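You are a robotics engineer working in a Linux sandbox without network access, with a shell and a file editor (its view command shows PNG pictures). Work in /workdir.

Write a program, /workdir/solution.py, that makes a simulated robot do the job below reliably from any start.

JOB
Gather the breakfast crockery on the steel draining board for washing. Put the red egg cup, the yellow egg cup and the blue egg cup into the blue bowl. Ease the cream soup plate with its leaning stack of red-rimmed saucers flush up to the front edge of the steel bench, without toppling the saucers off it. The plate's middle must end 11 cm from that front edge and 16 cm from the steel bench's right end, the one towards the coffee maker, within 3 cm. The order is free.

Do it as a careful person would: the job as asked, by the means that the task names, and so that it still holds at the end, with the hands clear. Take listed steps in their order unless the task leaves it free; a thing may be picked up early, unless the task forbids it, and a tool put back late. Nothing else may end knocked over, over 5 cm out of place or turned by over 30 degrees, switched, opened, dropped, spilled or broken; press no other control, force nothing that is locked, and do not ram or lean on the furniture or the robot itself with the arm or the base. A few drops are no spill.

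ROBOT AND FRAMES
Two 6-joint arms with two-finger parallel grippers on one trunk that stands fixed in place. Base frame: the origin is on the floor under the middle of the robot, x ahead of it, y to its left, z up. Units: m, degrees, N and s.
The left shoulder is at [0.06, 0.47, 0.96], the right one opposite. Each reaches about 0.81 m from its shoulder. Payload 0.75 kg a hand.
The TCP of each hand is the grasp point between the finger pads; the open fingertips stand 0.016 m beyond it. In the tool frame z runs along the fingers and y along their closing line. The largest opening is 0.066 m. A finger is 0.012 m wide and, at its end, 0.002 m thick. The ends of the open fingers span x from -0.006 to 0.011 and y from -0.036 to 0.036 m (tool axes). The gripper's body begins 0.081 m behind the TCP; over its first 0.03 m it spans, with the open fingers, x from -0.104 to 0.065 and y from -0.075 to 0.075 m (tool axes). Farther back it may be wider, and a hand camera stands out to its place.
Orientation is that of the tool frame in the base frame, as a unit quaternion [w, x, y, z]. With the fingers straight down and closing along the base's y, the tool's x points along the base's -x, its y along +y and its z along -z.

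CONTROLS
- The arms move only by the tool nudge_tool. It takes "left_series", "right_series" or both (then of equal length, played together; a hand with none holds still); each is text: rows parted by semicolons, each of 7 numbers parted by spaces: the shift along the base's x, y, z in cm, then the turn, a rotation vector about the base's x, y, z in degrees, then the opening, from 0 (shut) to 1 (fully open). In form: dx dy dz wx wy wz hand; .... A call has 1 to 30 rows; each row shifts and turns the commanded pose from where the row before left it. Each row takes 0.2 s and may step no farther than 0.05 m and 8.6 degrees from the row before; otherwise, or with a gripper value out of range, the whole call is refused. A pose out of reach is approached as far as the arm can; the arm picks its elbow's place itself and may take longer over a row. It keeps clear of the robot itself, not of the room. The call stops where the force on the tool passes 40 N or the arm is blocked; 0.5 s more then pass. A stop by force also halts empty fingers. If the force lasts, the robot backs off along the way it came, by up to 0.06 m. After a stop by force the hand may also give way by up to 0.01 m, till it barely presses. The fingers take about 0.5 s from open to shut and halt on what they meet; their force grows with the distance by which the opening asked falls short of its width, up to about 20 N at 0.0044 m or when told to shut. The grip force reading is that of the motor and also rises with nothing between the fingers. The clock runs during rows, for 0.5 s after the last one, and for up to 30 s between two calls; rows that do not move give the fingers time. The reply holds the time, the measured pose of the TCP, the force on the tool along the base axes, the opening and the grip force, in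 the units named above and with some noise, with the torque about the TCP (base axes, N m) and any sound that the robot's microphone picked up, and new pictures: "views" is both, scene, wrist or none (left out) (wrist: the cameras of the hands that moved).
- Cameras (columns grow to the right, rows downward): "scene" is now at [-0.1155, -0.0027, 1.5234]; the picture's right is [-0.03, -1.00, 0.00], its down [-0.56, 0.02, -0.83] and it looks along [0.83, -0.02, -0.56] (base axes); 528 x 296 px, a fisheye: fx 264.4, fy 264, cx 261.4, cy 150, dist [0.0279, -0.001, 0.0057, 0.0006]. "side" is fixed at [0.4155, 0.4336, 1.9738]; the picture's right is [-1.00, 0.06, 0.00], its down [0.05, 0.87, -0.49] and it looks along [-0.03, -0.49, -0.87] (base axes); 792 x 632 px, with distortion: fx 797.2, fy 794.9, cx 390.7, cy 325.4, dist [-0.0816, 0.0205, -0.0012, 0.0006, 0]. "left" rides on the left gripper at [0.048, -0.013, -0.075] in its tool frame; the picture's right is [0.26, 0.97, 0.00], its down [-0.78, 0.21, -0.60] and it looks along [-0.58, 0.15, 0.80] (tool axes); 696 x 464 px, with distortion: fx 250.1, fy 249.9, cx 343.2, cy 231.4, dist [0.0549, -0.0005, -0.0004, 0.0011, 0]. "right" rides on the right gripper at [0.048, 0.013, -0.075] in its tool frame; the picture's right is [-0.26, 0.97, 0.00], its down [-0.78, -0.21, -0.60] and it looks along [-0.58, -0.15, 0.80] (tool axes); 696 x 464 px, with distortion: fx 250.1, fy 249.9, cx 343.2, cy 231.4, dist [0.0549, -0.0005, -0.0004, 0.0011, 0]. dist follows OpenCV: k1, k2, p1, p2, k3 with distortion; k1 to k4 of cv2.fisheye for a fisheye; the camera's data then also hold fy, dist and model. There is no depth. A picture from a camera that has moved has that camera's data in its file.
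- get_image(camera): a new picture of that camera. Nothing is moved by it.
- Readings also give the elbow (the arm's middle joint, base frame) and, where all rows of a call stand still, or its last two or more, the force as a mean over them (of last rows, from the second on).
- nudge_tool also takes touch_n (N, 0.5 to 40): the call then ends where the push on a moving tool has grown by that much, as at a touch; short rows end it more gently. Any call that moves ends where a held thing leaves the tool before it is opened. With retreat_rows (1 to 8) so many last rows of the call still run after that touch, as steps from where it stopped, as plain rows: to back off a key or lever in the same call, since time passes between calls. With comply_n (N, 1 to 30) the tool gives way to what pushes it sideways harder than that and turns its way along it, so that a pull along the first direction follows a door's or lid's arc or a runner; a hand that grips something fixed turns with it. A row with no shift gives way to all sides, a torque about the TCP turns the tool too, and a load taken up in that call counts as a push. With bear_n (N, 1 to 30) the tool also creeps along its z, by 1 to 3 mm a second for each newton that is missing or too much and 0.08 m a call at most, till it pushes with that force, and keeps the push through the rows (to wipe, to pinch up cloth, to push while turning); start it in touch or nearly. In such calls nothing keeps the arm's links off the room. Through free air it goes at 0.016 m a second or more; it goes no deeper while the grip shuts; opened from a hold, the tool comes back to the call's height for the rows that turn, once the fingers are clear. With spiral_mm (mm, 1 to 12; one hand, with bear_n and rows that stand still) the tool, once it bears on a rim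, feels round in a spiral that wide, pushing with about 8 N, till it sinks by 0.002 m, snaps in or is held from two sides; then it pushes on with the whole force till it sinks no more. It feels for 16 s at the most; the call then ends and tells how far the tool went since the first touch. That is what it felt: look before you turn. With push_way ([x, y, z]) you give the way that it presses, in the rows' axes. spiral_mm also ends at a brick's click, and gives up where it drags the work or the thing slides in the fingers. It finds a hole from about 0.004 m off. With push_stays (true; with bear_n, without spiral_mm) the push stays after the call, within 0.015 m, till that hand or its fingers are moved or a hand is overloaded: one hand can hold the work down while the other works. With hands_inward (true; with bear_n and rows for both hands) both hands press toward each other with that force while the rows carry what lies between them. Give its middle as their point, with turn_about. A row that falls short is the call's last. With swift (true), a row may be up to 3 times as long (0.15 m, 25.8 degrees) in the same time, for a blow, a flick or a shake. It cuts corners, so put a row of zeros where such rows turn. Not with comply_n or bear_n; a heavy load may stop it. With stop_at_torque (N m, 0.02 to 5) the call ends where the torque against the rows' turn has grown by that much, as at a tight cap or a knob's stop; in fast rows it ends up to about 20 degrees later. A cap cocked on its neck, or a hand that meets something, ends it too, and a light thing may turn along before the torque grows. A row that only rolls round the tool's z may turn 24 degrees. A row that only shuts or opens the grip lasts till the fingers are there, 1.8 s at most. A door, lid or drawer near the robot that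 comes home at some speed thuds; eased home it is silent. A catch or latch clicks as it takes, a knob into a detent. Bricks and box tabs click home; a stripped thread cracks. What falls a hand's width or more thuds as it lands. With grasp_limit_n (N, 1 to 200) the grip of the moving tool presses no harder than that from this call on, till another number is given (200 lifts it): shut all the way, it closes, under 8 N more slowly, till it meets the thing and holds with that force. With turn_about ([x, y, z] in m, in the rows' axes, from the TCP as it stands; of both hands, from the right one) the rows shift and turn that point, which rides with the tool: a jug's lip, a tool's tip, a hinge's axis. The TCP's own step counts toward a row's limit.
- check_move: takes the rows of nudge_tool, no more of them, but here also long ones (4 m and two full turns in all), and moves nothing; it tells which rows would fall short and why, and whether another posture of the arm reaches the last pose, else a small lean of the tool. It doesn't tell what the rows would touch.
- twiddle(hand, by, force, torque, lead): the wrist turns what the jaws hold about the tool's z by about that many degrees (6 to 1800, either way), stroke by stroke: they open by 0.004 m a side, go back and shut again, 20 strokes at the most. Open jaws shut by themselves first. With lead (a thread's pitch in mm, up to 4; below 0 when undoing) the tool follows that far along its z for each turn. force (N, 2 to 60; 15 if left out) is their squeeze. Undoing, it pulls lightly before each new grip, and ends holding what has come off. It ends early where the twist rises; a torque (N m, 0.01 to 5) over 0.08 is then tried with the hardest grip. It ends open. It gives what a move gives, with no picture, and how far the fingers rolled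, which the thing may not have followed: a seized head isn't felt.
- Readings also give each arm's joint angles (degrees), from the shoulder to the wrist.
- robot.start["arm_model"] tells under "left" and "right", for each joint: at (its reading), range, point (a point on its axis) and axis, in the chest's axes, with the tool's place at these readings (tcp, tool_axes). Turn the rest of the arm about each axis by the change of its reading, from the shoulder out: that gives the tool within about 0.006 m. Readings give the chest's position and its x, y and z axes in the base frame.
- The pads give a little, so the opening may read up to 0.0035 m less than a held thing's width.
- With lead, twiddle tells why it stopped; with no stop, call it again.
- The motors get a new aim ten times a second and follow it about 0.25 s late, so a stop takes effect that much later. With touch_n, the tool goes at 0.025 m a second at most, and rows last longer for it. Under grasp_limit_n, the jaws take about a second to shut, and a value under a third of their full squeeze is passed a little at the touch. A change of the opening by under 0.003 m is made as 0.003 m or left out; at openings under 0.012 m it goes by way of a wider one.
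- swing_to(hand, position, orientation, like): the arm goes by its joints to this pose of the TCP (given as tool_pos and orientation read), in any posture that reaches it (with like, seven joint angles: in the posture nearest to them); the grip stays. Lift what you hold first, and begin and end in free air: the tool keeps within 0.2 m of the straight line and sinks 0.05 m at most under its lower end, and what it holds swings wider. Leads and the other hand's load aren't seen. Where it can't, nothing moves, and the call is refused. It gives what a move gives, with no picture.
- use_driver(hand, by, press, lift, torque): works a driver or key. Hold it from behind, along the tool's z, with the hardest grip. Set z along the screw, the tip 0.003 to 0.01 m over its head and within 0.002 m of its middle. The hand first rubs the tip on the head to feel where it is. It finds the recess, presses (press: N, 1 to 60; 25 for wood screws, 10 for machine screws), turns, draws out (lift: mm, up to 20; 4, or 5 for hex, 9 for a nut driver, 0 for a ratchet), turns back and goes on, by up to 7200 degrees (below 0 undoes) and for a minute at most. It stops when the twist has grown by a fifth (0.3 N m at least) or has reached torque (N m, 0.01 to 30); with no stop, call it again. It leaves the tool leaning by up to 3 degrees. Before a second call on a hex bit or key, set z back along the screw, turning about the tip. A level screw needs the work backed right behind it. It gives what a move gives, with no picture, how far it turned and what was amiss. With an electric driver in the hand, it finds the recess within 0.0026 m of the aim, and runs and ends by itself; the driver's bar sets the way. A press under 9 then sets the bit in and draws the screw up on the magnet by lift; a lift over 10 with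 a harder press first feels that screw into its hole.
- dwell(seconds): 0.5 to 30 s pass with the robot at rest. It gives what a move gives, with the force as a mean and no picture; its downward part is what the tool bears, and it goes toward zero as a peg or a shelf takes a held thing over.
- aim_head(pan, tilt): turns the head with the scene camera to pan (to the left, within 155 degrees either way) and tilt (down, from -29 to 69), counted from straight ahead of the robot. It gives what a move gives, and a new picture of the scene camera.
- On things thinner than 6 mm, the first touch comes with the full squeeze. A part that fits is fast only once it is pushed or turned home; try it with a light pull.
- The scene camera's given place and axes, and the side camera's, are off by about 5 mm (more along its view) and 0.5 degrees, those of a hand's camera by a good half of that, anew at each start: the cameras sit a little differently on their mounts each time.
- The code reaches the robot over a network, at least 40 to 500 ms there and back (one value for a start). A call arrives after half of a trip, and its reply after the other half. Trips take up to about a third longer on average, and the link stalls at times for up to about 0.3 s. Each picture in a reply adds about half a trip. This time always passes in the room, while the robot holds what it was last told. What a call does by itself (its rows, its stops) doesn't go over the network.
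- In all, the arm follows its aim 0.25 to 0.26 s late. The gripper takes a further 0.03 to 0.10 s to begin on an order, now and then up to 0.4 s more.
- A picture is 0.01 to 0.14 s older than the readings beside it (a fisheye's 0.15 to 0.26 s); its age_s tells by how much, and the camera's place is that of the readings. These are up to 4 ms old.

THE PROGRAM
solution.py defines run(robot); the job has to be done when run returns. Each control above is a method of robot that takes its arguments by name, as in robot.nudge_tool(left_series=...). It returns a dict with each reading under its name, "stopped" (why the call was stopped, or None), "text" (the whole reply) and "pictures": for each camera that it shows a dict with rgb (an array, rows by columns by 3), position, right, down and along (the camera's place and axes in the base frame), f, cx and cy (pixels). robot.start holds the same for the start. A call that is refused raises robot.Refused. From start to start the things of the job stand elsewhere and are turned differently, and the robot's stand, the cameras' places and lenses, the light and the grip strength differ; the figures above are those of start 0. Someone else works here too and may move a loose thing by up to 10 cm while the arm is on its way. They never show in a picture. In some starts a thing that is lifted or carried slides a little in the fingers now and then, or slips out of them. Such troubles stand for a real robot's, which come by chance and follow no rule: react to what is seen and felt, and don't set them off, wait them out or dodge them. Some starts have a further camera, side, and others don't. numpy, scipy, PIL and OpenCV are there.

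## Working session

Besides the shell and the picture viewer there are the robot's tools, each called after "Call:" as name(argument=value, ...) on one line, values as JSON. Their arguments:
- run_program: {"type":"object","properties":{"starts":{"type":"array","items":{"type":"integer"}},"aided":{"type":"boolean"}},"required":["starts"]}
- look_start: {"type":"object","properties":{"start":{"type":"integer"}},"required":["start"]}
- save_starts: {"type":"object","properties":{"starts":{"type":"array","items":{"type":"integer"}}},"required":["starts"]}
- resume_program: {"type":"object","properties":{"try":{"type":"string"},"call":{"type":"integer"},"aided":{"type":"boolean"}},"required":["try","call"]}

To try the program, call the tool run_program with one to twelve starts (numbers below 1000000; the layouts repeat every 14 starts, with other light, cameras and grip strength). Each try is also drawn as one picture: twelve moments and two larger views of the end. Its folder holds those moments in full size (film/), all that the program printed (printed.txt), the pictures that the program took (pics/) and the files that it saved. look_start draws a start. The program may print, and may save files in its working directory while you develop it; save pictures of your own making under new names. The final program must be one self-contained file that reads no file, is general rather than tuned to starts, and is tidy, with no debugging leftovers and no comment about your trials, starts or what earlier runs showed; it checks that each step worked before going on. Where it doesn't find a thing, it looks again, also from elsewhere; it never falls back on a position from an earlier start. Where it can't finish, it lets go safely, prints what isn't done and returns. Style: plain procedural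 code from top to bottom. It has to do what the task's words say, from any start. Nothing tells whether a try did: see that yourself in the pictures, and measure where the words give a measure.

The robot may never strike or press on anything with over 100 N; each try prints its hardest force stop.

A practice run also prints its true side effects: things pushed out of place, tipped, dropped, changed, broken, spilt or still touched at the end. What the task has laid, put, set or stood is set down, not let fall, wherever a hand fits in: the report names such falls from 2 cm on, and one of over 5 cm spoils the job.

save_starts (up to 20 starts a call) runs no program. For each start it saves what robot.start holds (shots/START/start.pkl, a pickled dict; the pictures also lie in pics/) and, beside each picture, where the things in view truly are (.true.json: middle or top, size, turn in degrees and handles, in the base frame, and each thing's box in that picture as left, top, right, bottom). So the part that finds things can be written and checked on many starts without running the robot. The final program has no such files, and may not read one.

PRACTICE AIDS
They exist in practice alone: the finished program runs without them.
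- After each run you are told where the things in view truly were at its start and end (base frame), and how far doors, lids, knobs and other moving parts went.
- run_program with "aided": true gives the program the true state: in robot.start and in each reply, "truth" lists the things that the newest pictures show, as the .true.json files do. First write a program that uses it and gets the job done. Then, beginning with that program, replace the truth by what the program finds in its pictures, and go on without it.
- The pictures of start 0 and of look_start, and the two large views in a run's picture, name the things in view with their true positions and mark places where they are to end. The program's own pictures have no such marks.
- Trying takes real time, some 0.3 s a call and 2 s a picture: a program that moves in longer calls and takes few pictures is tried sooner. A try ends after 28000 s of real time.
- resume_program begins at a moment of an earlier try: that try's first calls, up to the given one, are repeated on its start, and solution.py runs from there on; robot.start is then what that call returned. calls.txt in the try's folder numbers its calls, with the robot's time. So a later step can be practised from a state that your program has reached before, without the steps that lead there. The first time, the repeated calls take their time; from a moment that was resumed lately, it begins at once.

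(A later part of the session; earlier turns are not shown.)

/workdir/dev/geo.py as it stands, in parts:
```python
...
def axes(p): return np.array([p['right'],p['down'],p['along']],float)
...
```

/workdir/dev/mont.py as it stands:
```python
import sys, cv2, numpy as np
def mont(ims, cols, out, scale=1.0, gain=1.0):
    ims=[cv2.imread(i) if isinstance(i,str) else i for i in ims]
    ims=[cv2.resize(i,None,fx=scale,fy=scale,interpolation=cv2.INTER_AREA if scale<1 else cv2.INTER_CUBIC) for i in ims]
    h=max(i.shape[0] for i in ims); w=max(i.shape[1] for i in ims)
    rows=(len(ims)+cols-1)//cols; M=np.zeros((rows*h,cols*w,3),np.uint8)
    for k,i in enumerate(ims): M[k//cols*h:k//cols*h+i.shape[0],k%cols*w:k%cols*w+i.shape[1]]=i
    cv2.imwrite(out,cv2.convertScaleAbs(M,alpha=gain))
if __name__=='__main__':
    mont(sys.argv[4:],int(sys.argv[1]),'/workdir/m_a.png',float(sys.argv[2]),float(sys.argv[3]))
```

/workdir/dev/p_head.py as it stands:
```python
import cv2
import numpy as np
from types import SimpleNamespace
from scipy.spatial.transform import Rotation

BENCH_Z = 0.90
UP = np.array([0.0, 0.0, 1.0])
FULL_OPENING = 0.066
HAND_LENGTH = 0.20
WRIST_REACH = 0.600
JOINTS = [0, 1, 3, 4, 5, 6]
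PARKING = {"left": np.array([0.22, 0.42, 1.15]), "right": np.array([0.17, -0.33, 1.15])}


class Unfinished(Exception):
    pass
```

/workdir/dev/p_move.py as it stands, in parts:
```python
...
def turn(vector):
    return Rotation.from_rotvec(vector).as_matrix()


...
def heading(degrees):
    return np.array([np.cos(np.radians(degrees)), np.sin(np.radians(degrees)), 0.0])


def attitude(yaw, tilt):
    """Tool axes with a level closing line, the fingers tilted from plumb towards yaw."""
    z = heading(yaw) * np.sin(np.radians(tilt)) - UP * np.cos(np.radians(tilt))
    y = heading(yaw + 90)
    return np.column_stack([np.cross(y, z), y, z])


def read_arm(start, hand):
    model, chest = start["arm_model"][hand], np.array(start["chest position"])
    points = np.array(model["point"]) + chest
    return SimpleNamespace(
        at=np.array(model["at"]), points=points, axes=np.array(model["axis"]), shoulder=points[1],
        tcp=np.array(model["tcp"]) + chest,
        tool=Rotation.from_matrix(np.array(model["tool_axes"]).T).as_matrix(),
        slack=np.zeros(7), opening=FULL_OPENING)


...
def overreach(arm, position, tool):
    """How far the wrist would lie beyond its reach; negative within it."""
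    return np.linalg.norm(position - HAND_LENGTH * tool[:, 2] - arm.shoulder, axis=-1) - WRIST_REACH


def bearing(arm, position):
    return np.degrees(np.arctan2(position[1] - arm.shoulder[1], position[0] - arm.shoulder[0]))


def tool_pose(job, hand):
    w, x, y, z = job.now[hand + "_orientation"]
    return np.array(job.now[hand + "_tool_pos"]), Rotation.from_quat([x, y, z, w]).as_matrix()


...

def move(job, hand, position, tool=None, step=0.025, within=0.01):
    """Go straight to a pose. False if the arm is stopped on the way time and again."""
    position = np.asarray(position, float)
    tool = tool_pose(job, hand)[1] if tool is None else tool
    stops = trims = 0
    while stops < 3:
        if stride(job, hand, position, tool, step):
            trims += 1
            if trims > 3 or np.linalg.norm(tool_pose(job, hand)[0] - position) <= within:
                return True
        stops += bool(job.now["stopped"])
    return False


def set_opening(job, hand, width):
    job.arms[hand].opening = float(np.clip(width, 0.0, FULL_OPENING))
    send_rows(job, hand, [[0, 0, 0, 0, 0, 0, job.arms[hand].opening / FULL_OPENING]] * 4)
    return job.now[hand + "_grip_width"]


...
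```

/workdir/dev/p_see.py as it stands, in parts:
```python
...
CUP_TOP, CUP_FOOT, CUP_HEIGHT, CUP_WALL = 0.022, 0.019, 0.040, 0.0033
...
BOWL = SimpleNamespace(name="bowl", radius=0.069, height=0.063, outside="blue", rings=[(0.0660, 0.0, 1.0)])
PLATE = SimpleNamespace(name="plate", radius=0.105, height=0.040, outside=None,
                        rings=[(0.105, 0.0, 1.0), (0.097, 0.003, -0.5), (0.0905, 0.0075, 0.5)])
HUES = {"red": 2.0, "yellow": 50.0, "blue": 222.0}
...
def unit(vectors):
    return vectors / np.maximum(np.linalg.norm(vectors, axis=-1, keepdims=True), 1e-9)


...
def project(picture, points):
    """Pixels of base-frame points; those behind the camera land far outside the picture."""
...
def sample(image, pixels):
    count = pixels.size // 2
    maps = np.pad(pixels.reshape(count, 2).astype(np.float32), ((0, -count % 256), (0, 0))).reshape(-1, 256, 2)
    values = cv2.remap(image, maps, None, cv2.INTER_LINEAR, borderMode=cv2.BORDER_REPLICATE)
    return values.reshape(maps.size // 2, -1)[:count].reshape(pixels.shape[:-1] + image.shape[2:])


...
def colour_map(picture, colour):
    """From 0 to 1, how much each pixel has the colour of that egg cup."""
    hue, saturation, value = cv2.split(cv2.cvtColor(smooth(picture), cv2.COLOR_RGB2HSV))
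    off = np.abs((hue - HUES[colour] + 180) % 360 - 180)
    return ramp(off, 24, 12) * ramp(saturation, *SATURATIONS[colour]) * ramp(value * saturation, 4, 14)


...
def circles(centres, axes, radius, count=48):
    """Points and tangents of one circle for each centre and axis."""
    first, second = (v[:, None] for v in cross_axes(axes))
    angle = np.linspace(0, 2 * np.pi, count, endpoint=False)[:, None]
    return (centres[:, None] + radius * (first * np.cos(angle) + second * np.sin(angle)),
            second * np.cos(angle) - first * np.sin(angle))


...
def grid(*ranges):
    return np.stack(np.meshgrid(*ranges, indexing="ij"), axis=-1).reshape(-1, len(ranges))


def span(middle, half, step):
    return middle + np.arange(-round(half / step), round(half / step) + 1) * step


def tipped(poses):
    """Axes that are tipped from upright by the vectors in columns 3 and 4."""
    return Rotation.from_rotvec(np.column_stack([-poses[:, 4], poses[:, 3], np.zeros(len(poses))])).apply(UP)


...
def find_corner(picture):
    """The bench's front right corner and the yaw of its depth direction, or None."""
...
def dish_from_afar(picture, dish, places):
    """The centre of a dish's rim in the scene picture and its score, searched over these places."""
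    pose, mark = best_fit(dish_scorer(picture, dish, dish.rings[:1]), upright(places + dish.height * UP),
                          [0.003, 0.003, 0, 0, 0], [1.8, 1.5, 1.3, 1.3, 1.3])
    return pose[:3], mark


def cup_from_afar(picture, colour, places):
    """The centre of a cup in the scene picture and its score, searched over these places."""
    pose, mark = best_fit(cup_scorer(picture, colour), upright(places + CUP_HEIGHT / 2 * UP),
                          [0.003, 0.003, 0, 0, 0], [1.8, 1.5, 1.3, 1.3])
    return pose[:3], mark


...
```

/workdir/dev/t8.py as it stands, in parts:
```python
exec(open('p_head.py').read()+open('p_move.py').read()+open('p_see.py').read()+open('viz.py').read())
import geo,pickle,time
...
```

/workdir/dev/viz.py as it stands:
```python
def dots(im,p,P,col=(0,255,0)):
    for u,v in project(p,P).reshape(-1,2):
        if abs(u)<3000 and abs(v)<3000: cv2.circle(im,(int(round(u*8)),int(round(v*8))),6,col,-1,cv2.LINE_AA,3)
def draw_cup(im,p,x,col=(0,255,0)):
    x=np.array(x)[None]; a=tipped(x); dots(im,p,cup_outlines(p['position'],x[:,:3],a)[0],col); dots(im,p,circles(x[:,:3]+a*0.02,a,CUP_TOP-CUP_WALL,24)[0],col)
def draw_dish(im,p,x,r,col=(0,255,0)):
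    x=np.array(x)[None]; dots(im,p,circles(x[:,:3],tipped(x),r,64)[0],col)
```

View /workdir/m_a.png

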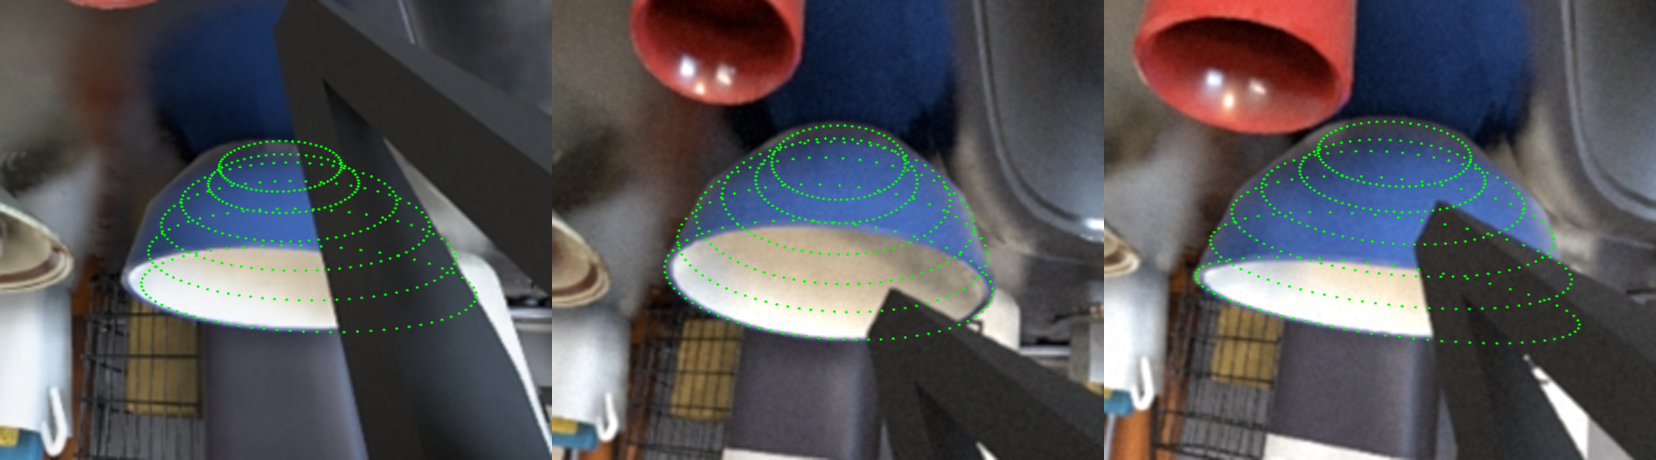

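```bash
cd /workdir/dev; python - <<'E'
s=open('p_head.py').read()
s=s.replace('''class Unfinished(Exception):
    pass
''','''class Setback(Exception):
    """A step did not work; the robot recovers, looks anew and tries again."""
''')
open('p_head.py','w').write(s)
s=open('p_move.py').read()
s=s.replace("slack=np.zeros(7), opening=FULL_OPENING)","slack=np.zeros(7), opening=FULL_OPENING, load=None)")
a=s.index('def move('); b=s.index('def set_opening')
s=s[:a]+'''def move(job, hand, position, tool=None, step=0.025, within=0.01):
    """Go straight to a pose, minding a held cup and stops on the way."""
    arm = job.arms[hand]
    tool = tool_pose(job, hand)[1] if tool is None else tool
    stops = trims = 0
    while stops < 3:
        arrived = stride(job, hand, position, tool, step)
        if arm.load and job.now[hand + "_grip_width"] < 0.025:
            colour, arm.load = arm.load, None
            raise Setback("the %s egg cup slipped out of the fingers" % colour)
        trims += arrived
        stops += bool(job.now["stopped"])
        if arrived and (trims > 3 or np.linalg.norm(tool_pose(job, hand)[0] - position) <= within):
            return
    raise Setback("the %s arm is held up" % hand)


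'''+s[b:]
open('p_move.py','w').write(s)
E
cat > p_job.py <<'E'


# ---------------------------------------------------------------- finding things

def flat(vectors):
    return np.linalg.norm(vectors[..., :2], axis=-1)


def at_height(point, z):
    return np.array([point[0], point[1], z])


def on_bench(job, depth, left):
    """Places given by their distances from the bench's front edge and right end."""
    return job.corner + np.multiply.outer(depth, heading(job.yaw)) + np.multiply.outer(left, heading(job.yaw + 90))


def shows_in_bowl(picture, colour, rim):
    """Whether a patch of that cup's colour is seen through the bowl's mouth."""
    offsets = grid(span(0, 0.056, 0.004), span(0, 0.056, 0.004), [0.0])
    pixels = project(picture, rim + offsets[flat(offsets) < 0.056])
    return np.sort(sample(colour_map(picture, colour), pixels))[-20:].mean() > 0.7


def read_scene(job, picture):
    """Note where the bench's corner, the plate, the bowl and the cups are. True if all of them show."""
    found = find_corner(picture)
    if found is None:
        return False
    job.corner, job.yaw = found
    places = on_bench(job, *grid(np.arange(0.015, 0.44, 0.006), np.arange(0.015, 0.50, 0.006)).T)
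    for dish in (PLATE, BOWL):
        rim, mark = dish_from_afar(picture, dish, places)
        if mark < 0.25:
            return False
        job.rims[dish.name] = rim
        places = places[flat(places - rim) > dish.radius + 0.008]
    job.gathered = [colour for colour in HUES if shows_in_bowl(picture, colour, job.rims["bowl"])]
    job.cups = {}
    for colour in HUES:
        if colour not in job.gathered:
            centre, mark = cup_from_afar(picture, colour, places)
            if mark > 0.3:
                job.cups[colour] = centre
    return len(job.gathered) + len(job.cups) == len(HUES)


def survey(job):
    """With both arms out of the way, look the bench over, from several aims of the head if need be."""
    for hand in PARKING:
        park(job, hand)
    for pan, tilt in HEAD_AIMS:
        job.now = job.robot.aim_head(pan=pan, tilt=tilt)
        if read_scene(job, look(job, "scene")):
            return
    if len(job.rims) < 2:
        raise Setback("the bench with the plate and the bowl is not to be seen")


def sight_dish(job, picture, dish):
    """Update the place of a dish from a hand's picture; returns how far off it was."""
    guess = job.rims[dish.name]
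    for reach in (0.036, 0.13):
        rim, mark = dish_from_close(picture, dish, at_height(guess, BENCH_Z + dish.height), reach)
        if mark > 0.4:
            job.rims[dish.name] = rim
            return flat(rim - guess)
    raise Setback("the %s is not where it was" % dish.name)


def sight_cup(job, hand, colour):
    """Update the place of a cup on the bench from a hand's picture; returns its axis."""
    picture, guess = look(job, hand), job.cups[colour]
    centres = grid(span(guess[0], 0.128, 0.004), span(guess[1], 0.128, 0.004),
                   span(BENCH_Z + CUP_HEIGHT / 2, 0.016, 0.004))
    centres = centres[flat(centres - job.rims["bowl"]) > BOWL.radius - 0.01]
    pose, mark = cup_from_close(picture, colour, centres)
    if mark < 0.7:
        lying = [np.pi / 2 * heading(yaw)[:2] for yaw in range(0, 360, 30)]
        pose, mark = max((pose, mark), cup_from_close(picture, colour, centres, lying), key=lambda fit: fit[1])
    if mark < 0.45:
        raise Setback("the %s egg cup is not where it was" % colour)
    job.cups[colour] = pose[:3]
    return tipped(pose[None])[0]


def sight_load(job, hand, picture):
    """The centre and the axis of the held cup in the tool's frame."""
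    position, tool = tool_pose(job, hand)
    centres = position - GRIP_DEPTH * UP + grid(*[span(0, 0.016, 0.004)] * 3)
    pose, mark = cup_from_close(picture, job.arms[hand].load, centres, grid(*[span(0, 0.3, 0.3)] * 2))
    if mark < 0.35:
        return -GRIP_DEPTH * UP @ tool, UP @ tool
    return (pose[:3] - position) @ tool, tipped(pose[None])[0] @ tool


def sight_filling(job, picture, colours):
    """Note how these cups lie in the bowl: their centres from the rim's centre, and their axes."""
    rim = job.rims["bowl"]
    offsets = grid(span(0, 0.048, 0.004), span(0, 0.048, 0.004), span(-0.02, 0.02, 0.004))
    job.filling = {}
    for colour in colours:
        pose, mark = cup_from_close(picture, colour, rim + offsets[flat(offsets) < 0.046],
                                    grid(*[span(0, 0.8, 0.4)] * 2))
        if mark > 0.35:
            job.filling[colour] = pose[:3] - rim, tipped(pose[None])[0]


# ---------------------------------------------------------------- planning

def nearest_hand(job, point):
    return min(job.arms, key=lambda hand: flat(point - job.arms[hand].shoulder))


def easy_tilt(arm, position):
    """The least tilt of the fingers with which the arm gets there without stretching out."""
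    for tilt in range(15, 45, 5):
        if overreach(arm, position, attitude(bearing(arm, position), tilt)) < -0.035:
            return tilt
    return 45


def obstacles(job, without=None):
    """What stands on and beside the board, as upright cylinders: centre of the top and radius."""
    standing = [(job.rims[dish.name], dish.radius) for dish in (PLATE, BOWL)]
    standing += [(centre + CUP_HEIGHT / 2 * UP, CUP_TOP) for colour, centre in job.cups.items() if colour != without]
    return standing + [(on_bench(job, *COFFEE_MAKER[:2]) + UP, COFFEE_MAKER[2])]


def clearance(standing, position, tool):
    """The least gap between the open hand and the obstacles."""
    spheres = np.vstack([HAND_SPHERES, HAND_SPHERES * [1, -1, 1, 1]])
    centres = position + spheres[:, :3] @ tool.T
    return min((np.maximum(flat(centres - top) - radius, centres[:, 2] - top[2]) - spheres[:, 3]).min()
               for top, radius in standing)


def grasp_attitude(job, hand, grip, wanted_tilt, colour, yaws=None):
    """The attitude for gripping at that point that is in reach, clear of other things and near the wanted tilt."""
    arm, standing, options = job.arms[hand], obstacles(job, colour), []
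    straight = bearing(arm, grip)
    for yaw in span(straight, 60, 10) if yaws is None else yaws:
        for tilt in range(0, 50, 5):
            tool = attitude(yaw, tilt)
            stretch = overreach(arm, grip, tool)
            if stretch < -0.008:
                cost = (abs(tilt - wanted_tilt) / 10 + abs((yaw - straight + 180) % 360 - 180) / 30
                        + 60 * max(0.0, stretch + 0.035) + 500 * max(0.0, 0.012 - clearance(standing, grip, tool)))
                options.append((cost, yaw, tilt))
    if not options:
        raise Setback("the %s egg cup is out of reach" % colour)
    return min(options)[1:]


def free_place(job):
    """A place on the board with room around it that both arms reach well."""
    places = on_bench(job, *grid(np.arange(0.07, 0.20, 0.01), np.arange(0.08, 0.37, 0.01)).T)
    room = np.min([flat(places - top) - radius for top, radius in obstacles(job)], axis=0)
    reach = np.max([flat(places - arm.shoulder) for arm in job.arms.values()], axis=0)
    return places[np.argmax(4 * np.minimum(room, 0.08) - reach)]


def resting_heights(job, spots, shape):
    """For each spot, the height over the rim at which a body of these points meets the bowl or a cup in it."""
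    points = spots[:, None] + shape
    floor = -np.interp(flat(points), *BOWL_WALL)
    for centre, axis in job.filling.values():
        for along in (-0.5, 0.0, 0.5):
            middle = centre + along * CUP_HEIGHT * axis
            top = middle[2] + CUP_TOP * flat(axis)
            floor = np.where(flat(points - middle) < CUP_TOP, np.maximum(floor, top), floor)
    return (floor - shape[:, 2]).max(axis=1)


def spot_in_bowl(job, hand, tool, offset, axis):
    """Where the TCP should let go, so that the cup sits deep in the bowl and leaves room for the others."""
    arm, rim = job.arms[hand], job.rims["bowl"]
    ends = [(-0.5, CUP_FOOT), (-0.5, CUP_FOOT / 2), (0.5, CUP_TOP)]
    shape = [circles(along * CUP_HEIGHT * (tool @ axis)[None], (tool @ axis)[None], radius, 20)[0][0]
             for along, radius in ends]
    fingertips = (grid([-0.005, 0.005], [-0.028, 0.028], [0.016]) - offset) @ tool.T
    spots = grid(span(0, 0.04, 0.002), span(0, 0.04, 0.002), [0.0])
    spots = spots[flat(spots) < 0.04]
    spots[:, 2] = resting_heights(job, spots, np.vstack(shape + [fingertips]))
    wanted = SLOT_RADIUS * heading(bearing(arm, rim) + SLOTS[min(len(job.gathered), 2)])
    positions = rim + spots - tool @ offset
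    cost = spots[:, 2] + 1.2 * flat(spots - wanted) + 5 * np.maximum(overreach(arm, positions, tool) + 0.004, 0)
    return positions[np.argmin(cost)]


# ---------------------------------------------------------------- handling

def rise(job, hand):
    """Up to carrying height, drawing back a little."""
    position = tool_pose(job, hand)[0]
    if position[2] < CARRY_Z - 0.01:
        back = heading(bearing(job.arms[hand], position))
        move(job, hand, position + (CARRY_Z - position[2]) * (UP - 0.3 * back), step=0.015)


def travel(job, hand, position, tool):
    rise(job, hand)
    move(job, hand, position, tool)


def park(job, hand):
    if np.linalg.norm(tool_pose(job, hand)[0] - PARKING[hand]) > 0.03:
        travel(job, hand, PARKING[hand], attitude(bearing(job.arms[hand], PARKING[hand]), 0))


def pick_cup(job, hand, colour, wanted_tilt):
    """Close in on a cup in stages, looking at each, then grip it across its top and lift it."""
    arm = job.arms[hand]
    set_opening(job, hand, FULL_OPENING)
    stage = 0
    for _ in range(10):
        centre = job.cups[colour]
        grip = centre + GRIP_DEPTH * UP
        if stage == 0:
            grip[2] = BENCH_Z + CUP_HEIGHT / 2 + GRIP_DEPTH
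        if stage < 2:
            yaw, tilt = grasp_attitude(job, hand, grip, wanted_tilt, colour)
        target = grip + APPROACH[stage] * (UP - 0.5 * heading(yaw))
        if stage == 0:
            travel(job, hand, target, attitude(yaw, tilt))
        else:
            move(job, hand, target, attitude(yaw, tilt), step=0.012, within=0.003)
        sight_cup(job, hand, colour)
        miss = job.cups[colour] + GRIP_DEPTH * UP - tool_pose(job, hand)[0]
        if stage == 2 and np.abs(miss).max() < 0.004:
            break
        stage = 0 if flat(job.cups[colour] - centre) > (0.04 if stage == 0 else 0.015) else min(stage + 1, 2)
    else:
        raise Setback("the fingers do not come to lie around the %s egg cup" % colour)
    if not 0.033 < set_opening(job, hand, 0.0) < 0.05:
        raise Setback("the fingers missed the %s egg cup" % colour)
    arm.load = colour
    del job.cups[colour]


def let_go(job, hand):
    job.arms[hand].load = None
    set_opening(job, hand, job.now[hand + "_grip_width"] + 0.012)
    rise(job, hand)


def set_on_bench(job, hand):
    """Stand the held cup on a free place of the board."""
    arm, place = job.arms[hand], free_place(job)
    position, tool = tool_pose(job, hand)
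    tool = turn(np.radians(bearing(arm, place) - bearing(arm, position)) * UP) @ tool
    back = heading(bearing(arm, place))
    travel(job, hand, at_height(place, CARRY_Z - 0.03) - 0.015 * back, tool)
    offset, axis = sight_load(job, hand, look(job, hand))
    colour = arm.load
    move(job, hand, place + (CUP_HEIGHT / 2 + job.sag[hand]) * UP - tool @ offset, tool, step=0.008, within=0.003)
    let_go(job, hand)


def set_in_bowl(job, hand):
    """Carry the held cup over the bowl, lower it beside the others, let go and see that it is in."""
    arm, colour = job.arms[hand], job.arms[hand].load
    for _ in range(4):
        rim = job.rims["bowl"]
        yaw = bearing(arm, rim)
        tool = attitude(yaw, easy_tilt(arm, rim))
        hover = at_height(rim, CARRY_Z + 0.01) - 0.03 * heading(yaw)
        travel(job, hand, hover, tool)
        picture = look(job, hand)
        if sight_dish(job, picture, BOWL) < 0.025:
            break
    offset, axis = sight_load(job, hand, picture)
    target = spot_in_bowl(job, hand, tool, offset, axis)
    move(job, hand, target + (CARRY_Z - target[2]) * (UP - 0.15 * heading(yaw)), tool, step=0.012, within=0.004)
    picture = look(job, hand)
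    if sight_dish(job, picture, BOWL) > 0.015:
        raise Setback("the bowl has been moved")
    target = spot_in_bowl(job, hand, tool, *sight_load(job, hand, picture))
    move(job, hand, target + 0.003 * UP, tool, step=0.008, within=0.003)
    let_go(job, hand)
    move(job, hand, hover + 0.02 * UP, tool)
    set_opening(job, hand, FULL_OPENING)
    picture = look(job, hand)
    sight_dish(job, picture, BOWL)
    sight_filling(job, picture, job.gathered + [colour])


def gather_cup(job):
    """Put the next cup into the bowl, or within reach of the arm that serves the bowl."""
    server = nearest_hand(job, job.rims["bowl"])
    colour = min(job.cups, key=lambda name: flat(job.cups[name] - job.arms[server].shoulder))
    if flat(job.cups[colour] - job.arms[server].shoulder) < PICKING_REACH:
        pick_cup(job, server, colour, easy_tilt(job.arms[server], job.rims["bowl"]))
        set_in_bowl(job, server)
    else:
        helper = nearest_hand(job, job.cups[colour])
        pick_cup(job, helper, colour, 20)
        job.sag[helper] = tool_pose(job, helper)[0][2] - GRIP_DEPTH - CUP_HEIGHT / 2 - BENCH_Z
        set_on_bench(job, helper)


def plate_way(job):
    """The shift that takes the plate to its goal."""
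    return at_height(on_bench(job, *PLATE_GOAL) - job.rims["plate"], 0.0)


def slide_plate(job):
    """Hook the shut fingertips inside the plate's wall, on the goal's side, and draw it along the board."""
    way = plate_way(job)
    hand = nearest_hand(job, job.rims["plate"] + way / 2)
    arm = job.arms[hand]
    hook = job.rims["plate"] + HOOK_RADIUS * unit(way)
    yaw = bearing(arm, hook)
    tool = attitude(yaw, easy_tilt(arm, hook))
    to_tcp = -HOOK_DEPTH * UP - 0.016 * tool[:, 2]
    set_opening(job, hand, FULL_OPENING)
    travel(job, hand, at_height(hook, CARRY_Z + 0.01) - 0.03 * heading(yaw), tool)
    if sight_dish(job, look(job, hand), PLATE) > 0.04:
        raise Setback("the plate has been moved")
    goal = job.rims["plate"] + way
    set_opening(job, hand, 0.0)
    for above in (0.035, 0.0):
        hook = job.rims["plate"] + HOOK_RADIUS * unit(way)
        move(job, hand, hook + to_tcp + above * UP, tool, step=0.008, within=0.003)
        if sight_dish(job, look(job, hand), PLATE) > 0.012:
            raise Setback("the plate has been moved")
    for _ in range(10):
        rim = job.rims["plate"]
        rest = at_height(goal - rim, 0.0)
        if rest @ unit(way) < 0.004:
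            break
        lead = flat(tool_pose(job, hand)[0] - to_tcp - rim)
        if lead > PLATE.radius - 0.003:
            raise Setback("the fingertips slid out of the plate")
        pull = unit(unit(rest) * min(1.0, flat(rest) / 0.05) + 0.3 * unit(way))
        shift = pull * min(0.04, rest @ unit(way))
        move(job, hand, rim + lead * pull + shift + to_tcp, tool, step=0.006)
        job.rims["plate"] = rim + shift
        sight_dish(job, look(job, hand), PLATE)
    move(job, hand, tool_pose(job, hand)[0] + 0.03 * UP - 0.005 * unit(way), step=0.008)


def recover(job):
    """After a setback: set down what is held, and draw the hands back, open."""
    for hand, arm in job.arms.items():
        if arm.load:
            set_on_bench(job, hand)
        rise(job, hand)


def run(robot):
    job = SimpleNamespace(robot=robot, now=robot.start, arms={hand: read_arm(robot.start, hand) for hand in PARKING},
                          rims={}, cups={}, gathered=[], filling={}, sag={"left": 0.0, "right": 0.0})
    for _ in range(ROUNDS):
        try:
            recover(job)
            survey(job)
            if job.cups:
                gather_cup(job)
            elif flat(plate_way(job)) > PLATE_TOLERANCE:
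                slide_plate(job)
            else:
                break
        except Setback as setback:
            print("Setback:", setback)
E
cat >> p_head.py <<'E'
E
python - <<'E'
s=open('/workdir/dev/p_head.py').read()
s=s.replace('''

class Setback''','''HEAD_AIMS = [(-5, 45), (-15, 52), (8, 40)]
CARRY_Z = 1.02
APPROACH = [0.10, 0.05, 0.0]
GRIP_DEPTH = 0.016
PICKING_REACH = 0.675
SLOT_RADIUS, SLOTS = 0.027, [60, -60, 180]
BOWL_WALL = ([0.0, 0.027, 0.038, 0.048, 0.058, 0.063, 0.066], [0.056, 0.055, 0.050, 0.042, 0.029, 0.015, 0.0])
COFFEE_MAKER = (0.20, -0.22, 0.17)
HAND_SPHERES = np.array([[0.000, 0.034, 0.012, 0.005], [0.003, 0.038, -0.006, 0.008], [0.005, 0.043, -0.028, 0.013],
                         [0.008, 0.046, -0.052, 0.019], [0.053, 0.014, -0.082, 0.020], [0.015, 0.060, -0.095, 0.020]])
PLATE_GOAL, PLATE_TOLERANCE = (0.11, 0.16), 0.012
HOOK_RADIUS, HOOK_DEPTH = 0.079, 0.013
ROUNDS = 14


class Setback''')
open('/workdir/dev/p_head.py','w').write(s)
E
cat > hook.py <<'E'


# ---- development hooks
import pickle as _pk
np.set_printoptions(precision=0, suppress=True, linewidth=200)
_LOG = []; _T = {}; _V = open('verbose.txt', 'w')
def _say(*a): print(*a, file=_V, flush=True)
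def _r(v): return (np.asarray(v, float) * 1000).round().astype(int)
def look(job, camera):
    r = job.robot.get_image(camera=camera); p = r['pictures'][camera]
    _T['t'] = r.get('truth') or []; _T['n'] = len(_LOG)
    _LOG.append(dict(cam=camera, pic=p, truth=_T['t'], fits=[], now={k: v for k, v in job.now.items() if k not in ('truth', 'pictures', 'arm_model')}))
    _say('  look', _T['n'], camera, ' '.join('%s%s' % (t['name'][:4], _r(t['centre'])) for t in _T['t'] if t['name'] in ('egg cup', 'bowl', 'soup plate') ))
    return p
def _near(name, c):
    ts = [np.array(t['centre']) for t in _T['t'] if t['name'] == name]
    return _r(c - min(ts, key=lambda t: np.linalg.norm(t - c))) if ts else ''
_cfc = cup_from_close
def cup_from_close(picture, colour, centres, tips=((0.0, 0.0),)):
    x, m = _cfc(picture, colour, centres, tips); _LOG[-1]['fits'].append(('cup', colour, x, m))
    _say('    cup', colour, _r(x[:3]), np.degrees(x[3:]), '%.2f' % m, 'err', _near('egg cup', x[:3])); return x, m
_dfc = dish_from_close
def dish_from_close(picture, dish, guess, reach):
    x, m = _dfc(picture, dish, guess, reach); _LOG[-1]['fits'].append(('dish', dish.name, x, m))
    _say('    dish', dish.name, _r(x), '%.2f' % m, 'err', _near('bowl' if dish is BOWL else 'soup plate', x - UP * dish.height / 2)); return x, m
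_rs = read_scene
def read_scene(job, picture):
    ok = _rs(job, picture)
    _say('  scene', ok, _r(job.corner[:2]) if hasattr(job, 'corner') else None, {k: list(map(int, _r(v[:2]))) for k, v in {**job.rims, **job.cups}.items()}, job.gathered); return ok
_st = stride
def stride(job, hand, position, tool, step):
    p0 = tool_pose(job, hand)[0]; ok = _st(job, hand, position, tool, step); p, R = tool_pose(job, hand)
    _say('  %s t%.0f to' % (hand[0], job.now['time']), _r(position), 'tilt%.0f' % np.degrees(np.arccos(-tool[2, 2])), 'err', _r(p - position), 'F%.0f' % np.linalg.norm(job.now[hand + '_contact_force']), 'w%.1f' % (1000 * job.now[hand + '_grip_width']), job.now['stopped'] or '', job.now.get('sound') or '')
    if job.now['stopped']: print('STOP', hand, job.now['time'], job.now['stopped'])
    return ok
def _wrap(name):
    f = globals()[name]
    def g(*a, **k):
        _say(name, *[x for x in a[1:] if isinstance(x, (str, int))])
        try: return f(*a, **k)
        except Setback as e: _say('  !!', e); raise
    globals()[name] = g
for _n in ('pick_cup', 'set_in_bowl', 'set_on_bench', 'slide_plate', 'let_go'): _wrap(_n)
_run = run
def run(robot):
    try: _run(robot)
    finally: _pk.dump(_LOG, open('log.pkl', 'wb'))
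E
cat > mk.sh <<'E'
#!/bin/bash
cd /workdir/dev; cat p_head.py p_move.py p_see.py p_job.py "$@" > ../solution.py; python -m pyflakes ../solution.py 2>/dev/null; python -c "compile(open('../solution.py').read(),'s','exec')"; wc -l ../solution.py
E
chmod +x mk.sh; ./mk.sh hook.py
```

```text
844 ../solution.py
```

Call:
run_program(starts=[3], aided=true)

```text
start 3: the program ran to its end; ended at 672 s after 343 calls; force stops 0; side effects: egg cup is still touched; picture: runs/007_start3/film.png
truly, at the start (base frame, m): egg cup middle [0.296, -0.1, 0.92], turned -81.0 degrees; bowl middle [0.555, 0.105, 0.932], turned 179.0 degrees; egg cup middle [0.347, 0.138, 0.92], turned -159.0 degrees; egg cup middle [0.283, 0.033, 0.92], turned 67.0 degrees; soup plate middle [0.5, -0.1, 0.92], turned -90.0 degrees; steel draining board top [0.45, -0.03, 0.9], turned -90.0 degrees; coffee maker switch middle [0.424, -0.336, 1.01], turned to -0.0 degrees (shut 0.0, open 24.0); saucer middle [0.505, -0.111, 0.925], turned -90.0 degrees; saucer middle [0.5, -0.106, 0.916], turned -90.0 degrees; small jar middle [0.33, -0.328, 0.851], turned -90.0 degrees; coffee maker middle [0.404, -0.455, 1.076], turned -136.0 degrees; coffee maker water arm with the filter lid middle [0.365, -0.5, 1.228], turned to 0.0 degrees (shut 0.0, open 75.0); filter holder middle [0.344, -0.521, 1.15], turned -116.0 degrees; pull-out bread board middle [0.491, -0.046, 0.836], slid to 0.0 (shut 0.0, open 0.32); coffee jug middle [0.346, -0.528, 1.024], turned -104.0 degrees; coffee maker tank lid middle [0.526, -0.438, 1.274], turned to 100.0 degrees (shut 0.0, open 105.0)
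truly, at the end (base frame, m): egg cup middle [0.523, 0.124, 1.005], turned -58.0 degrees; bowl middle [0.556, 0.106, 0.932], turned 178.0 degrees; egg cup middle [0.548, 0.081, 0.94], turned -147.0 degrees; egg cup middle [0.562, 0.12, 0.925], turned 87.0 degrees; soup plate middle [0.5, -0.1, 0.92], turned -90.0 degrees; steel draining board top [0.45, -0.03, 0.9], turned -90.0 degrees; sink squeegee middle [0.695, -0.001, 1.001], turned -90.0 degrees; sports bottle middle [0.725, 0.16, 0.991], turned -70.0 degrees; lid middle [0.725, 0.16, 1.088], turned -70.0 degrees; brush caddy middle [0.715, 0.062, 0.965], turned -90.0 degrees; dish brush middle [0.738, 0.093, 1.013], turned -93.0 degrees; filter holder middle [0.344, -0.521, 1.15], turned -116.0 degrees; pull-out bread board middle [0.491, -0.046, 0.836], slid to 0.0 (shut 0.0, open 0.32); saucer middle [0.5, -0.106, 0.916], turned -90.0 degrees; saucer middle [0.505, -0.111, 0.925], turned -90.0 degrees; coffee maker water arm with the filter lid middle [0.365, -0.5, 1.228], turned to 0.0 degrees (shut 0.0, open 75.0)
truly, parts that move: coffee maker switch turns from 0 (shut) to 24 (open) degrees: -0 at the start, -0 to -0 on the way, -0 at the end; coffee maker water arm with the filter lid turns from 0 (shut) to 75 (open) degrees: 0 at the start, 0 to 0 on the way, 0 at the end; pull-out bread board slides from 0 (shut) to 320 (open) mm: 0 at the start, 0 to 0 on the way, 0 at the end; coffee maker tank lid turns from 0 (shut) to 105 (open) degrees: 100 at the start, 100 to 100 on the way, 100 at the end; dishwasher power button slides from 0 (shut) to 4 (open) mm: -0 at the start, -0 to -0 on the way, -0 at the end; dishwasher start button slides from 0 (shut) to 4 (open) mm: -0 at the start, -0 to -0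 on the way, -0 at the end; kettle switch turns from 0 (shut) to 14 (open) degrees: 0 at the start, 0 to 0 on the way, 0 at the end; top sink bench drawer slides from 0 (shut) to 380 (open) mm: 0 at the start, 0 to 0 on the way, 0 at the end
Setback: the bowl is not where it was
Setback: the bowl is not where it was
Setback: the bowl is not where it was
Setback: the bowl is not where it was
Setback: the bowl is not where it was
Setback: the bowl is not where it was
Setback: the bowl is not where it was
Setback: the bowl is not where it was
Setback: the bowl is not where it was
Setback: the bowl is not where it was
Setback: the bowl is not where it was
Setback: the bowl is not where it was
```

```bash
cd /workdir/runs/007_start3; head -130 verbose.txt | cut -c1-170
```

```text
  l t4 to [ 220  420 1150] tilt0 err [0 2 5] F11 w66.0  
  r t7 to [ 170 -330 1150] tilt0 err [0 1 4] F13 w66.0  
  look 0 scene egg [ 296 -100  920] bowl[555 105 932] egg [347 138 920] egg [283  33 920] soup[ 500 -100  920]
  scene True [ 233 -255] {'plate': [495, -102], 'bowl': [548, 103], 'red': [339, 137], 'yellow': [276, 31], 'blue': [290, -103]} []
pick_cup left red 25
  l t16 to [ 307  175 1036] tilt25 err [-1  2 -4] F11 w66.0  
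  look 1 left egg [ 296 -100  920] bowl[555 105 932] egg [347 138 920] egg [283  33 920] soup[ 500 -100  920]
    cup red [344 146 924] [-2. -0.] 0.94 err [-3  8  4]
  l t19 to [328 165 990] tilt25 err [-2 -1 -2] F7 w66.0  
  look 2 left egg [ 296 -100  920] bowl[555 105 932] egg [347 138 920] egg [283  33 920] soup[ 500 -100  920]
    cup red [345 146 923] [-2. -0.] 0.93 err [-2  8  3]
  l t22 to [345 146 939] tilt25 err [ 0 -1  0] F5 w66.0  
  look 3 left egg [ 296 -100  920] bowl[555 105 932] egg [347 138 920] egg [283  33 920] soup[ 500 -100  920]
    cup red [347 144 921] [-2. -0.] 0.80 err [0 6 1]
set_in_bowl left
  l t28 to [ 329  164 1020] tilt26 err [ 1  0 -2] F9 w40.3  
  l t30 to [ 524  121 1030] tilt25 err [-1 -1 -9] F23 w40.3  
  look 4 left egg [ 296 -100  920] bowl[555 105 932] egg [ 526  115 1004] egg [283  33 920] soup[ 500 -100  920]
    dish bowl [556 109 961] 0.39 err [ 1  4 -2]
    dish bowl [481 -28 957] 0.24 err [ -74 -133   -6]
  !! the bowl is not where it was
set_on_bench left
  l t34 to [372  58 990] tilt24 err [1 1 2] F19 w40.3  
  look 5 left egg [ 296 -100  920] bowl[555 105 932] egg [373  52 974] egg [283  33 920] soup[ 500 -100  920]
    cup red [374  59 976] [-1. -2.] 0.88 err [1 7 2]
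  l t38 to [380  46 937] tilt24 err [-1  1  2] F10 w40.3  
let_go left
  l t42 to [ 364   67 1020] tilt25 err [0 0 0] F9 w52.3  
  l t47 to [ 220  420 1150] tilt0 err [ 3 -1  9] F9 w52.3  
  look 6 scene egg [ 296 -100  920] bowl[555 105 932] egg [380  39 920] egg [283  33 920] soup[ 500 -100  920]
  scene True [ 233 -255] {'plate': [495, -102], 'bowl': [548, 103], 'red': [373, 38], 'yellow': [276, 31], 'blue': [290, -103]} []
pick_cup left yellow 25
  l t56 to [ 254   76 1036] tilt25 err [-1  1 -5] F13 w66.0  
  look 7 left egg [ 296 -100  920] bowl[555 105 932] egg [380  39 920] egg [283  33 920] soup[ 500 -100  920]
    cup yellow [283  42 924] [-1.  0.] 1.02 err [0 9 4]
  l t59 to [272  64 990] tilt25 err [-1 -1 -2] F7 w66.0  
  look 8 left egg [ 296 -100  920] bowl[555 105 932] egg [380  39 920] egg [283  33 920] soup[ 500 -100  920]
    cup yellow [284  42 923] [-1.  0.] 1.01 err [1 9 3]
  l t62 to [284  42 939] tilt25 err [-1  1 -4] F14 w66.0  
  l t63 to [284  42 939] tilt25 err [ 2  1 -3] F9 w66.0  
  l t64 to [284  42 939] tilt25 err [ 0 -1  0] F9 w66.0  
  look 9 left egg [ 296 -100  920] bowl[555 105 932] egg [380  39 920] egg [283  33 920] soup[ 500 -100  920]
    cup yellow [285  40 922] [-1.  0.] 0.88 err [2 7 2]
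set_in_bowl left
  l t70 to [ 272   61 1020] tilt25 err [ 2 -2  0] F9 w43.2  
  l t73 to [ 524  121 1030] tilt25 err [ 0 -2 -6] F24 w43.2  
  look 10 left egg [ 296 -100  920] bowl[555 105 932] egg [380  39 920] egg [ 526  115 1005] soup[ 500 -100  920]
    dish bowl [556 109 962] 0.43 err [ 1  4 -2]
    cup yellow [ 526  120 1006] [-1. -1.] 0.83 err [0 5 1]
  l t76 to [ 570  125 1020] tilt25 err [ 1  0 -4] F30 w43.2  
  l t77 to [ 570  125 1020] tilt25 err [ 1  1 -2] F10 w43.2  
  look 11 left egg [ 296 -100  920] bowl[555 105 932] egg [380  39 920] egg [572 122 998] soup[ 500 -100  920]
    dish bowl [555 111 961] 0.54 err [ 0  6 -2]
    cup yellow [572 127 999] [-0. -1.] 0.83 err [0 5 1]
  l t81 to [578 121 958] tilt25 err [-2  0  0] F10 w43.2  
let_go left
  l t85 to [ 560  131 1020] tilt25 err [ 1  0 -1] F8 w55.1  
  l t87 to [ 524  121 1050] tilt25 err [3 1 7] F27 w55.1  
  look 12 left egg [ 296 -100  920] bowl[556 106 932] egg [380  39 920] egg [565 117 924] soup[ 500 -100  920]
    dish bowl [557 111 961] 0.79 err [ 1  5 -2]
    cup yellow [583 112 920] [-34.  22.] 0.77 err [18 -5 -4]
  l t95 to [ 220  420 1150] tilt0 err [ 0  1 14] F11 w66.0  
  l t96 to [ 220  420 1150] tilt0 err [-2  2  1] F13 w66.0  
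  look 13 scene egg [ 296 -100  920] bowl[556 106 932] egg [380  39 920] egg [565 117 924] soup[ 500 -100  920]
  scene True [ 233 -255] {'plate': [495, -102], 'bowl': [549, 104], 'red': [373, 37], 'blue': [290, -103]} ['yellow']
pick_cup left red 25
  l t105 to [ 344   78 1036] tilt25 err [-1  1 -9] F16 w66.0  
  look 14 left egg [ 296 -100  920] bowl[556 106 932] egg [380  39 920] egg [565 117 924] soup[ 500 -100  920]
    cup red [378  48 926] [-2.  0.] 0.93 err [-2  9  6]
  l t108 to [363  68 992] tilt25 err [-2 -2 -4] F7 w66.0  
  l t109 to [363  68 992] tilt25 err [ 1  0 -3] F6 w66.0  
  look 15 left egg [ 296 -100  920] bowl[556 106 932] egg [380  39 920] egg [565 117 924] soup[ 500 -100  920]
    cup red [379  47 923] [-2.  0.] 0.89 err [-1  8  3]
  l t112 to [379  47 939] tilt25 err [-1  1 -3] F14 w66.0  
  l t113 to [379  47 939] tilt25 err [ 1 -2  0] F17 w66.0  
  look 16 left egg [ 296 -100  920] bowl[556 106 932] egg [380  39 920] egg [565 117 924] soup[ 500 -100  920]
    cup red [381  46 922] [-1. -0.] 0.78 err [1 7 2]
set_in_bowl left
  l t119 to [ 367   65 1020] tilt25 err [ 3 -3  2] F9 w40.3  
  l t121 to [ 525  122 1030] tilt25 err [ 0 -2 -1] F24 w40.3  
  look 17 left egg [ 296 -100  920] bowl[556 106 932] egg [ 526  116 1010] egg [565 117 924] soup[ 500 -100  920]
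    dish bowl [557 110 961] 0.45 err [ 1  4 -2]
    cup red [ 526  121 1012] [-1. -0.] 0.76 err [0 5 2]
  l t124 to [ 548   83 1020] tilt25 err [ 2  2 -3] F32 w40.3  
  l t126 to [ 548   83 1020] tilt25 err [ 0 -1  1] F28 w40.3  
  look 18 left egg [ 296 -100  920] bowl[556 106 932] egg [ 548   78 1002] egg [565 117 924] soup[ 500 -100  920]
    dish bowl [559 111 963] 0.64 err [ 3  5 -1]
    cup red [ 548   84 1003] [-1. -1.] 0.73 err [0 6 1]
  l t129 to [557  80 971] tilt25 err [-2 -1 -2] F8 w40.3  
  l t130 to [557  80 971] tilt25 err [-2 -1 -3] F21 w40.3  
  l t132 to [557  80 971] tilt25 err [ 1  0 -1] F18 w40.3  
let_go left
  l t135 to [ 547   91 1020] tilt25 err [ 1 -2  4] F9 w52.5  
  l t137 to [ 525  122 1050] tilt25 err [ 2 -1  7] F27 w52.5  
  look 19 left egg [ 296 -100  920] bowl[556 106 932] egg [548  81 940] egg [562 120 925] soup[ 500 -100  920]
    dish bowl [558 111 962] 0.77 err [ 2  5 -2]
    cup yellow [584 121 919] [-42.   5.] 0.83 err [22  1 -6]
    cup red [557  73 937] [-30.  35.] 0.71 err [ 9 -8 -3]
  l t145 to [ 220  420 1150] tilt0 err [ 1  0 14] F10 w66.0  
  l t147 to [ 220  420 1150] tilt0 err [-1  2  1] F13 w66.0  
  look 20 scene egg [ 296 -100  920] bowl[556 106 932] egg [548  81 940] egg [562 120 925] soup[ 500 -100  920]
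  scene True [ 233 -255] {'plate': [494, -102], 'bowl': [548, 104], 'blue': [290, -103]} ['red', 'yellow']
pick_cup left blue 25
  l t157 to [ 271  -56 1036] tilt25 err [ -2   0 -15] F19 w66.0  
  l t158 to [ 271  -56 1036] tilt25 err [-1 -4 -4] F9 w66.0  
  look 21 left egg [ 296 -100  920] bowl[556 106 932] egg [548  81 940] egg [562 120 925] soup[ 500 -100  920]
    cup blue [298 -91 926] [-2.  1.] 1.03 err [2 9 6]
  l t161 to [288 -68 992] tilt25 err [ 0  1 -1] F7 w66.0  
  look 22 left egg [ 296 -100  920] bowl[556 106 932] egg [548  81 940] egg [562 120 925] soup[ 500 -100  920]
    cup blue [297 -91 924] [-2.  1.] 1.02 err [1 9 4]
  l t164 to [297 -91 940] tilt25 err [-1  3 -6] F22 w66.0  
  l t165 to [297 -91 940] tilt25 err [ 0  0 -2] F21 w66.0  
  look 23 left egg [ 296 -100  920] bowl[556 106 932] egg [548  81 940] egg [562 120 925] soup[ 500 -100  920]
    cup blue [299 -93 923] [-1. -0.] 0.89 err [3 7 3]
set_in_bowl left
  l t171 to [ 288  -71 1020] tilt25 err [ 2 -3  3] F9 w40.8  
  l t174 to [ 524  122 1030] tilt25 err [ 1 -1  3] F25 w40.8  
  look 24 left egg [ 528  116 1016] bowl[556 106 932] egg [548  81 940] egg [562 120 925] soup[ 500 -100  920]
    dish bowl [557 110 962] 0.45 err [ 1  4 -2]
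    cup blue [ 528  121 1017] [-1. -1.] 0.80 err [0 5 1]
  l t177 to [ 519  133 1020] tilt25 err [ 1 -1  5] F25 w40.8  
  l t178 to [ 519  133 1020] tilt25 err [0 1 1] F12 w40.8  
  look 25 left egg [ 522  130 1003] bowl[556 106 932] egg [548  81 940] egg [562 120 925] soup[ 500 -100  920]
    dish bowl [556 110 961] 0.29 err [ 0  4 -3]
    dish bowl [556 109 961] 0.27 err [ 0  3 -3]
  !! the bowl is not where it was
set_on_bench left
  l t182 to [294   9 990] tilt25 err [-1  3  5] F11 w40.8  
  look 26 left egg [292   4 976] bowl[556 106 932] egg [548  81 940] egg [562 120 925] soup[ 500 -100  920]
    cup blue [294  11 978] [-1.  0.] 0.90 err [2 7 2]
```

```bash
cd /workdir/dev; cat > show.py <<'E'
import sys
exec(open('/workdir/dev/p_head.py').read()+open('/workdir/dev/p_move.py').read()+open('/workdir/dev/p_see.py').read()+open('/workdir/dev/viz.py').read())
import pickle,glob
from mont import mont
ims=[]
for a in sys.argv[3:]:
    run,ks=a.split(':'); L=pickle.load(open(glob.glob(f'/workdir/runs/{run}*/log.pkl')[0],'rb'))
    for k in ks.split(','):
        l=L[int(k)]; p=l['pic']; im=p['rgb'][...,::-1].copy()
        for kind,name,x,m in l['fits']:
            if kind=='cup': draw_cup(im,p,x)
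            else: draw_dish(im,p,[*x,0,0],0.066 if name=='bowl' else 0.105,(255,0,255))
        im=im[:330,150:550] if l['cam']!='scene' else cv2.resize(cv2.convertScaleAbs(im[40:205,170:370],alpha=1.8),None,fx=2,fy=2,interpolation=cv2.INTER_CUBIC)
        im=im.copy(); cv2.putText(im,f'{run}:{k}',(3,14),0,0.5,(0,255,255),1); ims.append(im)
mont(ims,int(sys.argv[1]),'/workdir/m_a.png',float(sys.argv[2]))
E
python show.py 4 1 007_start3:3,4,11,12,18,19,20,25
```

```text
(no output)
```

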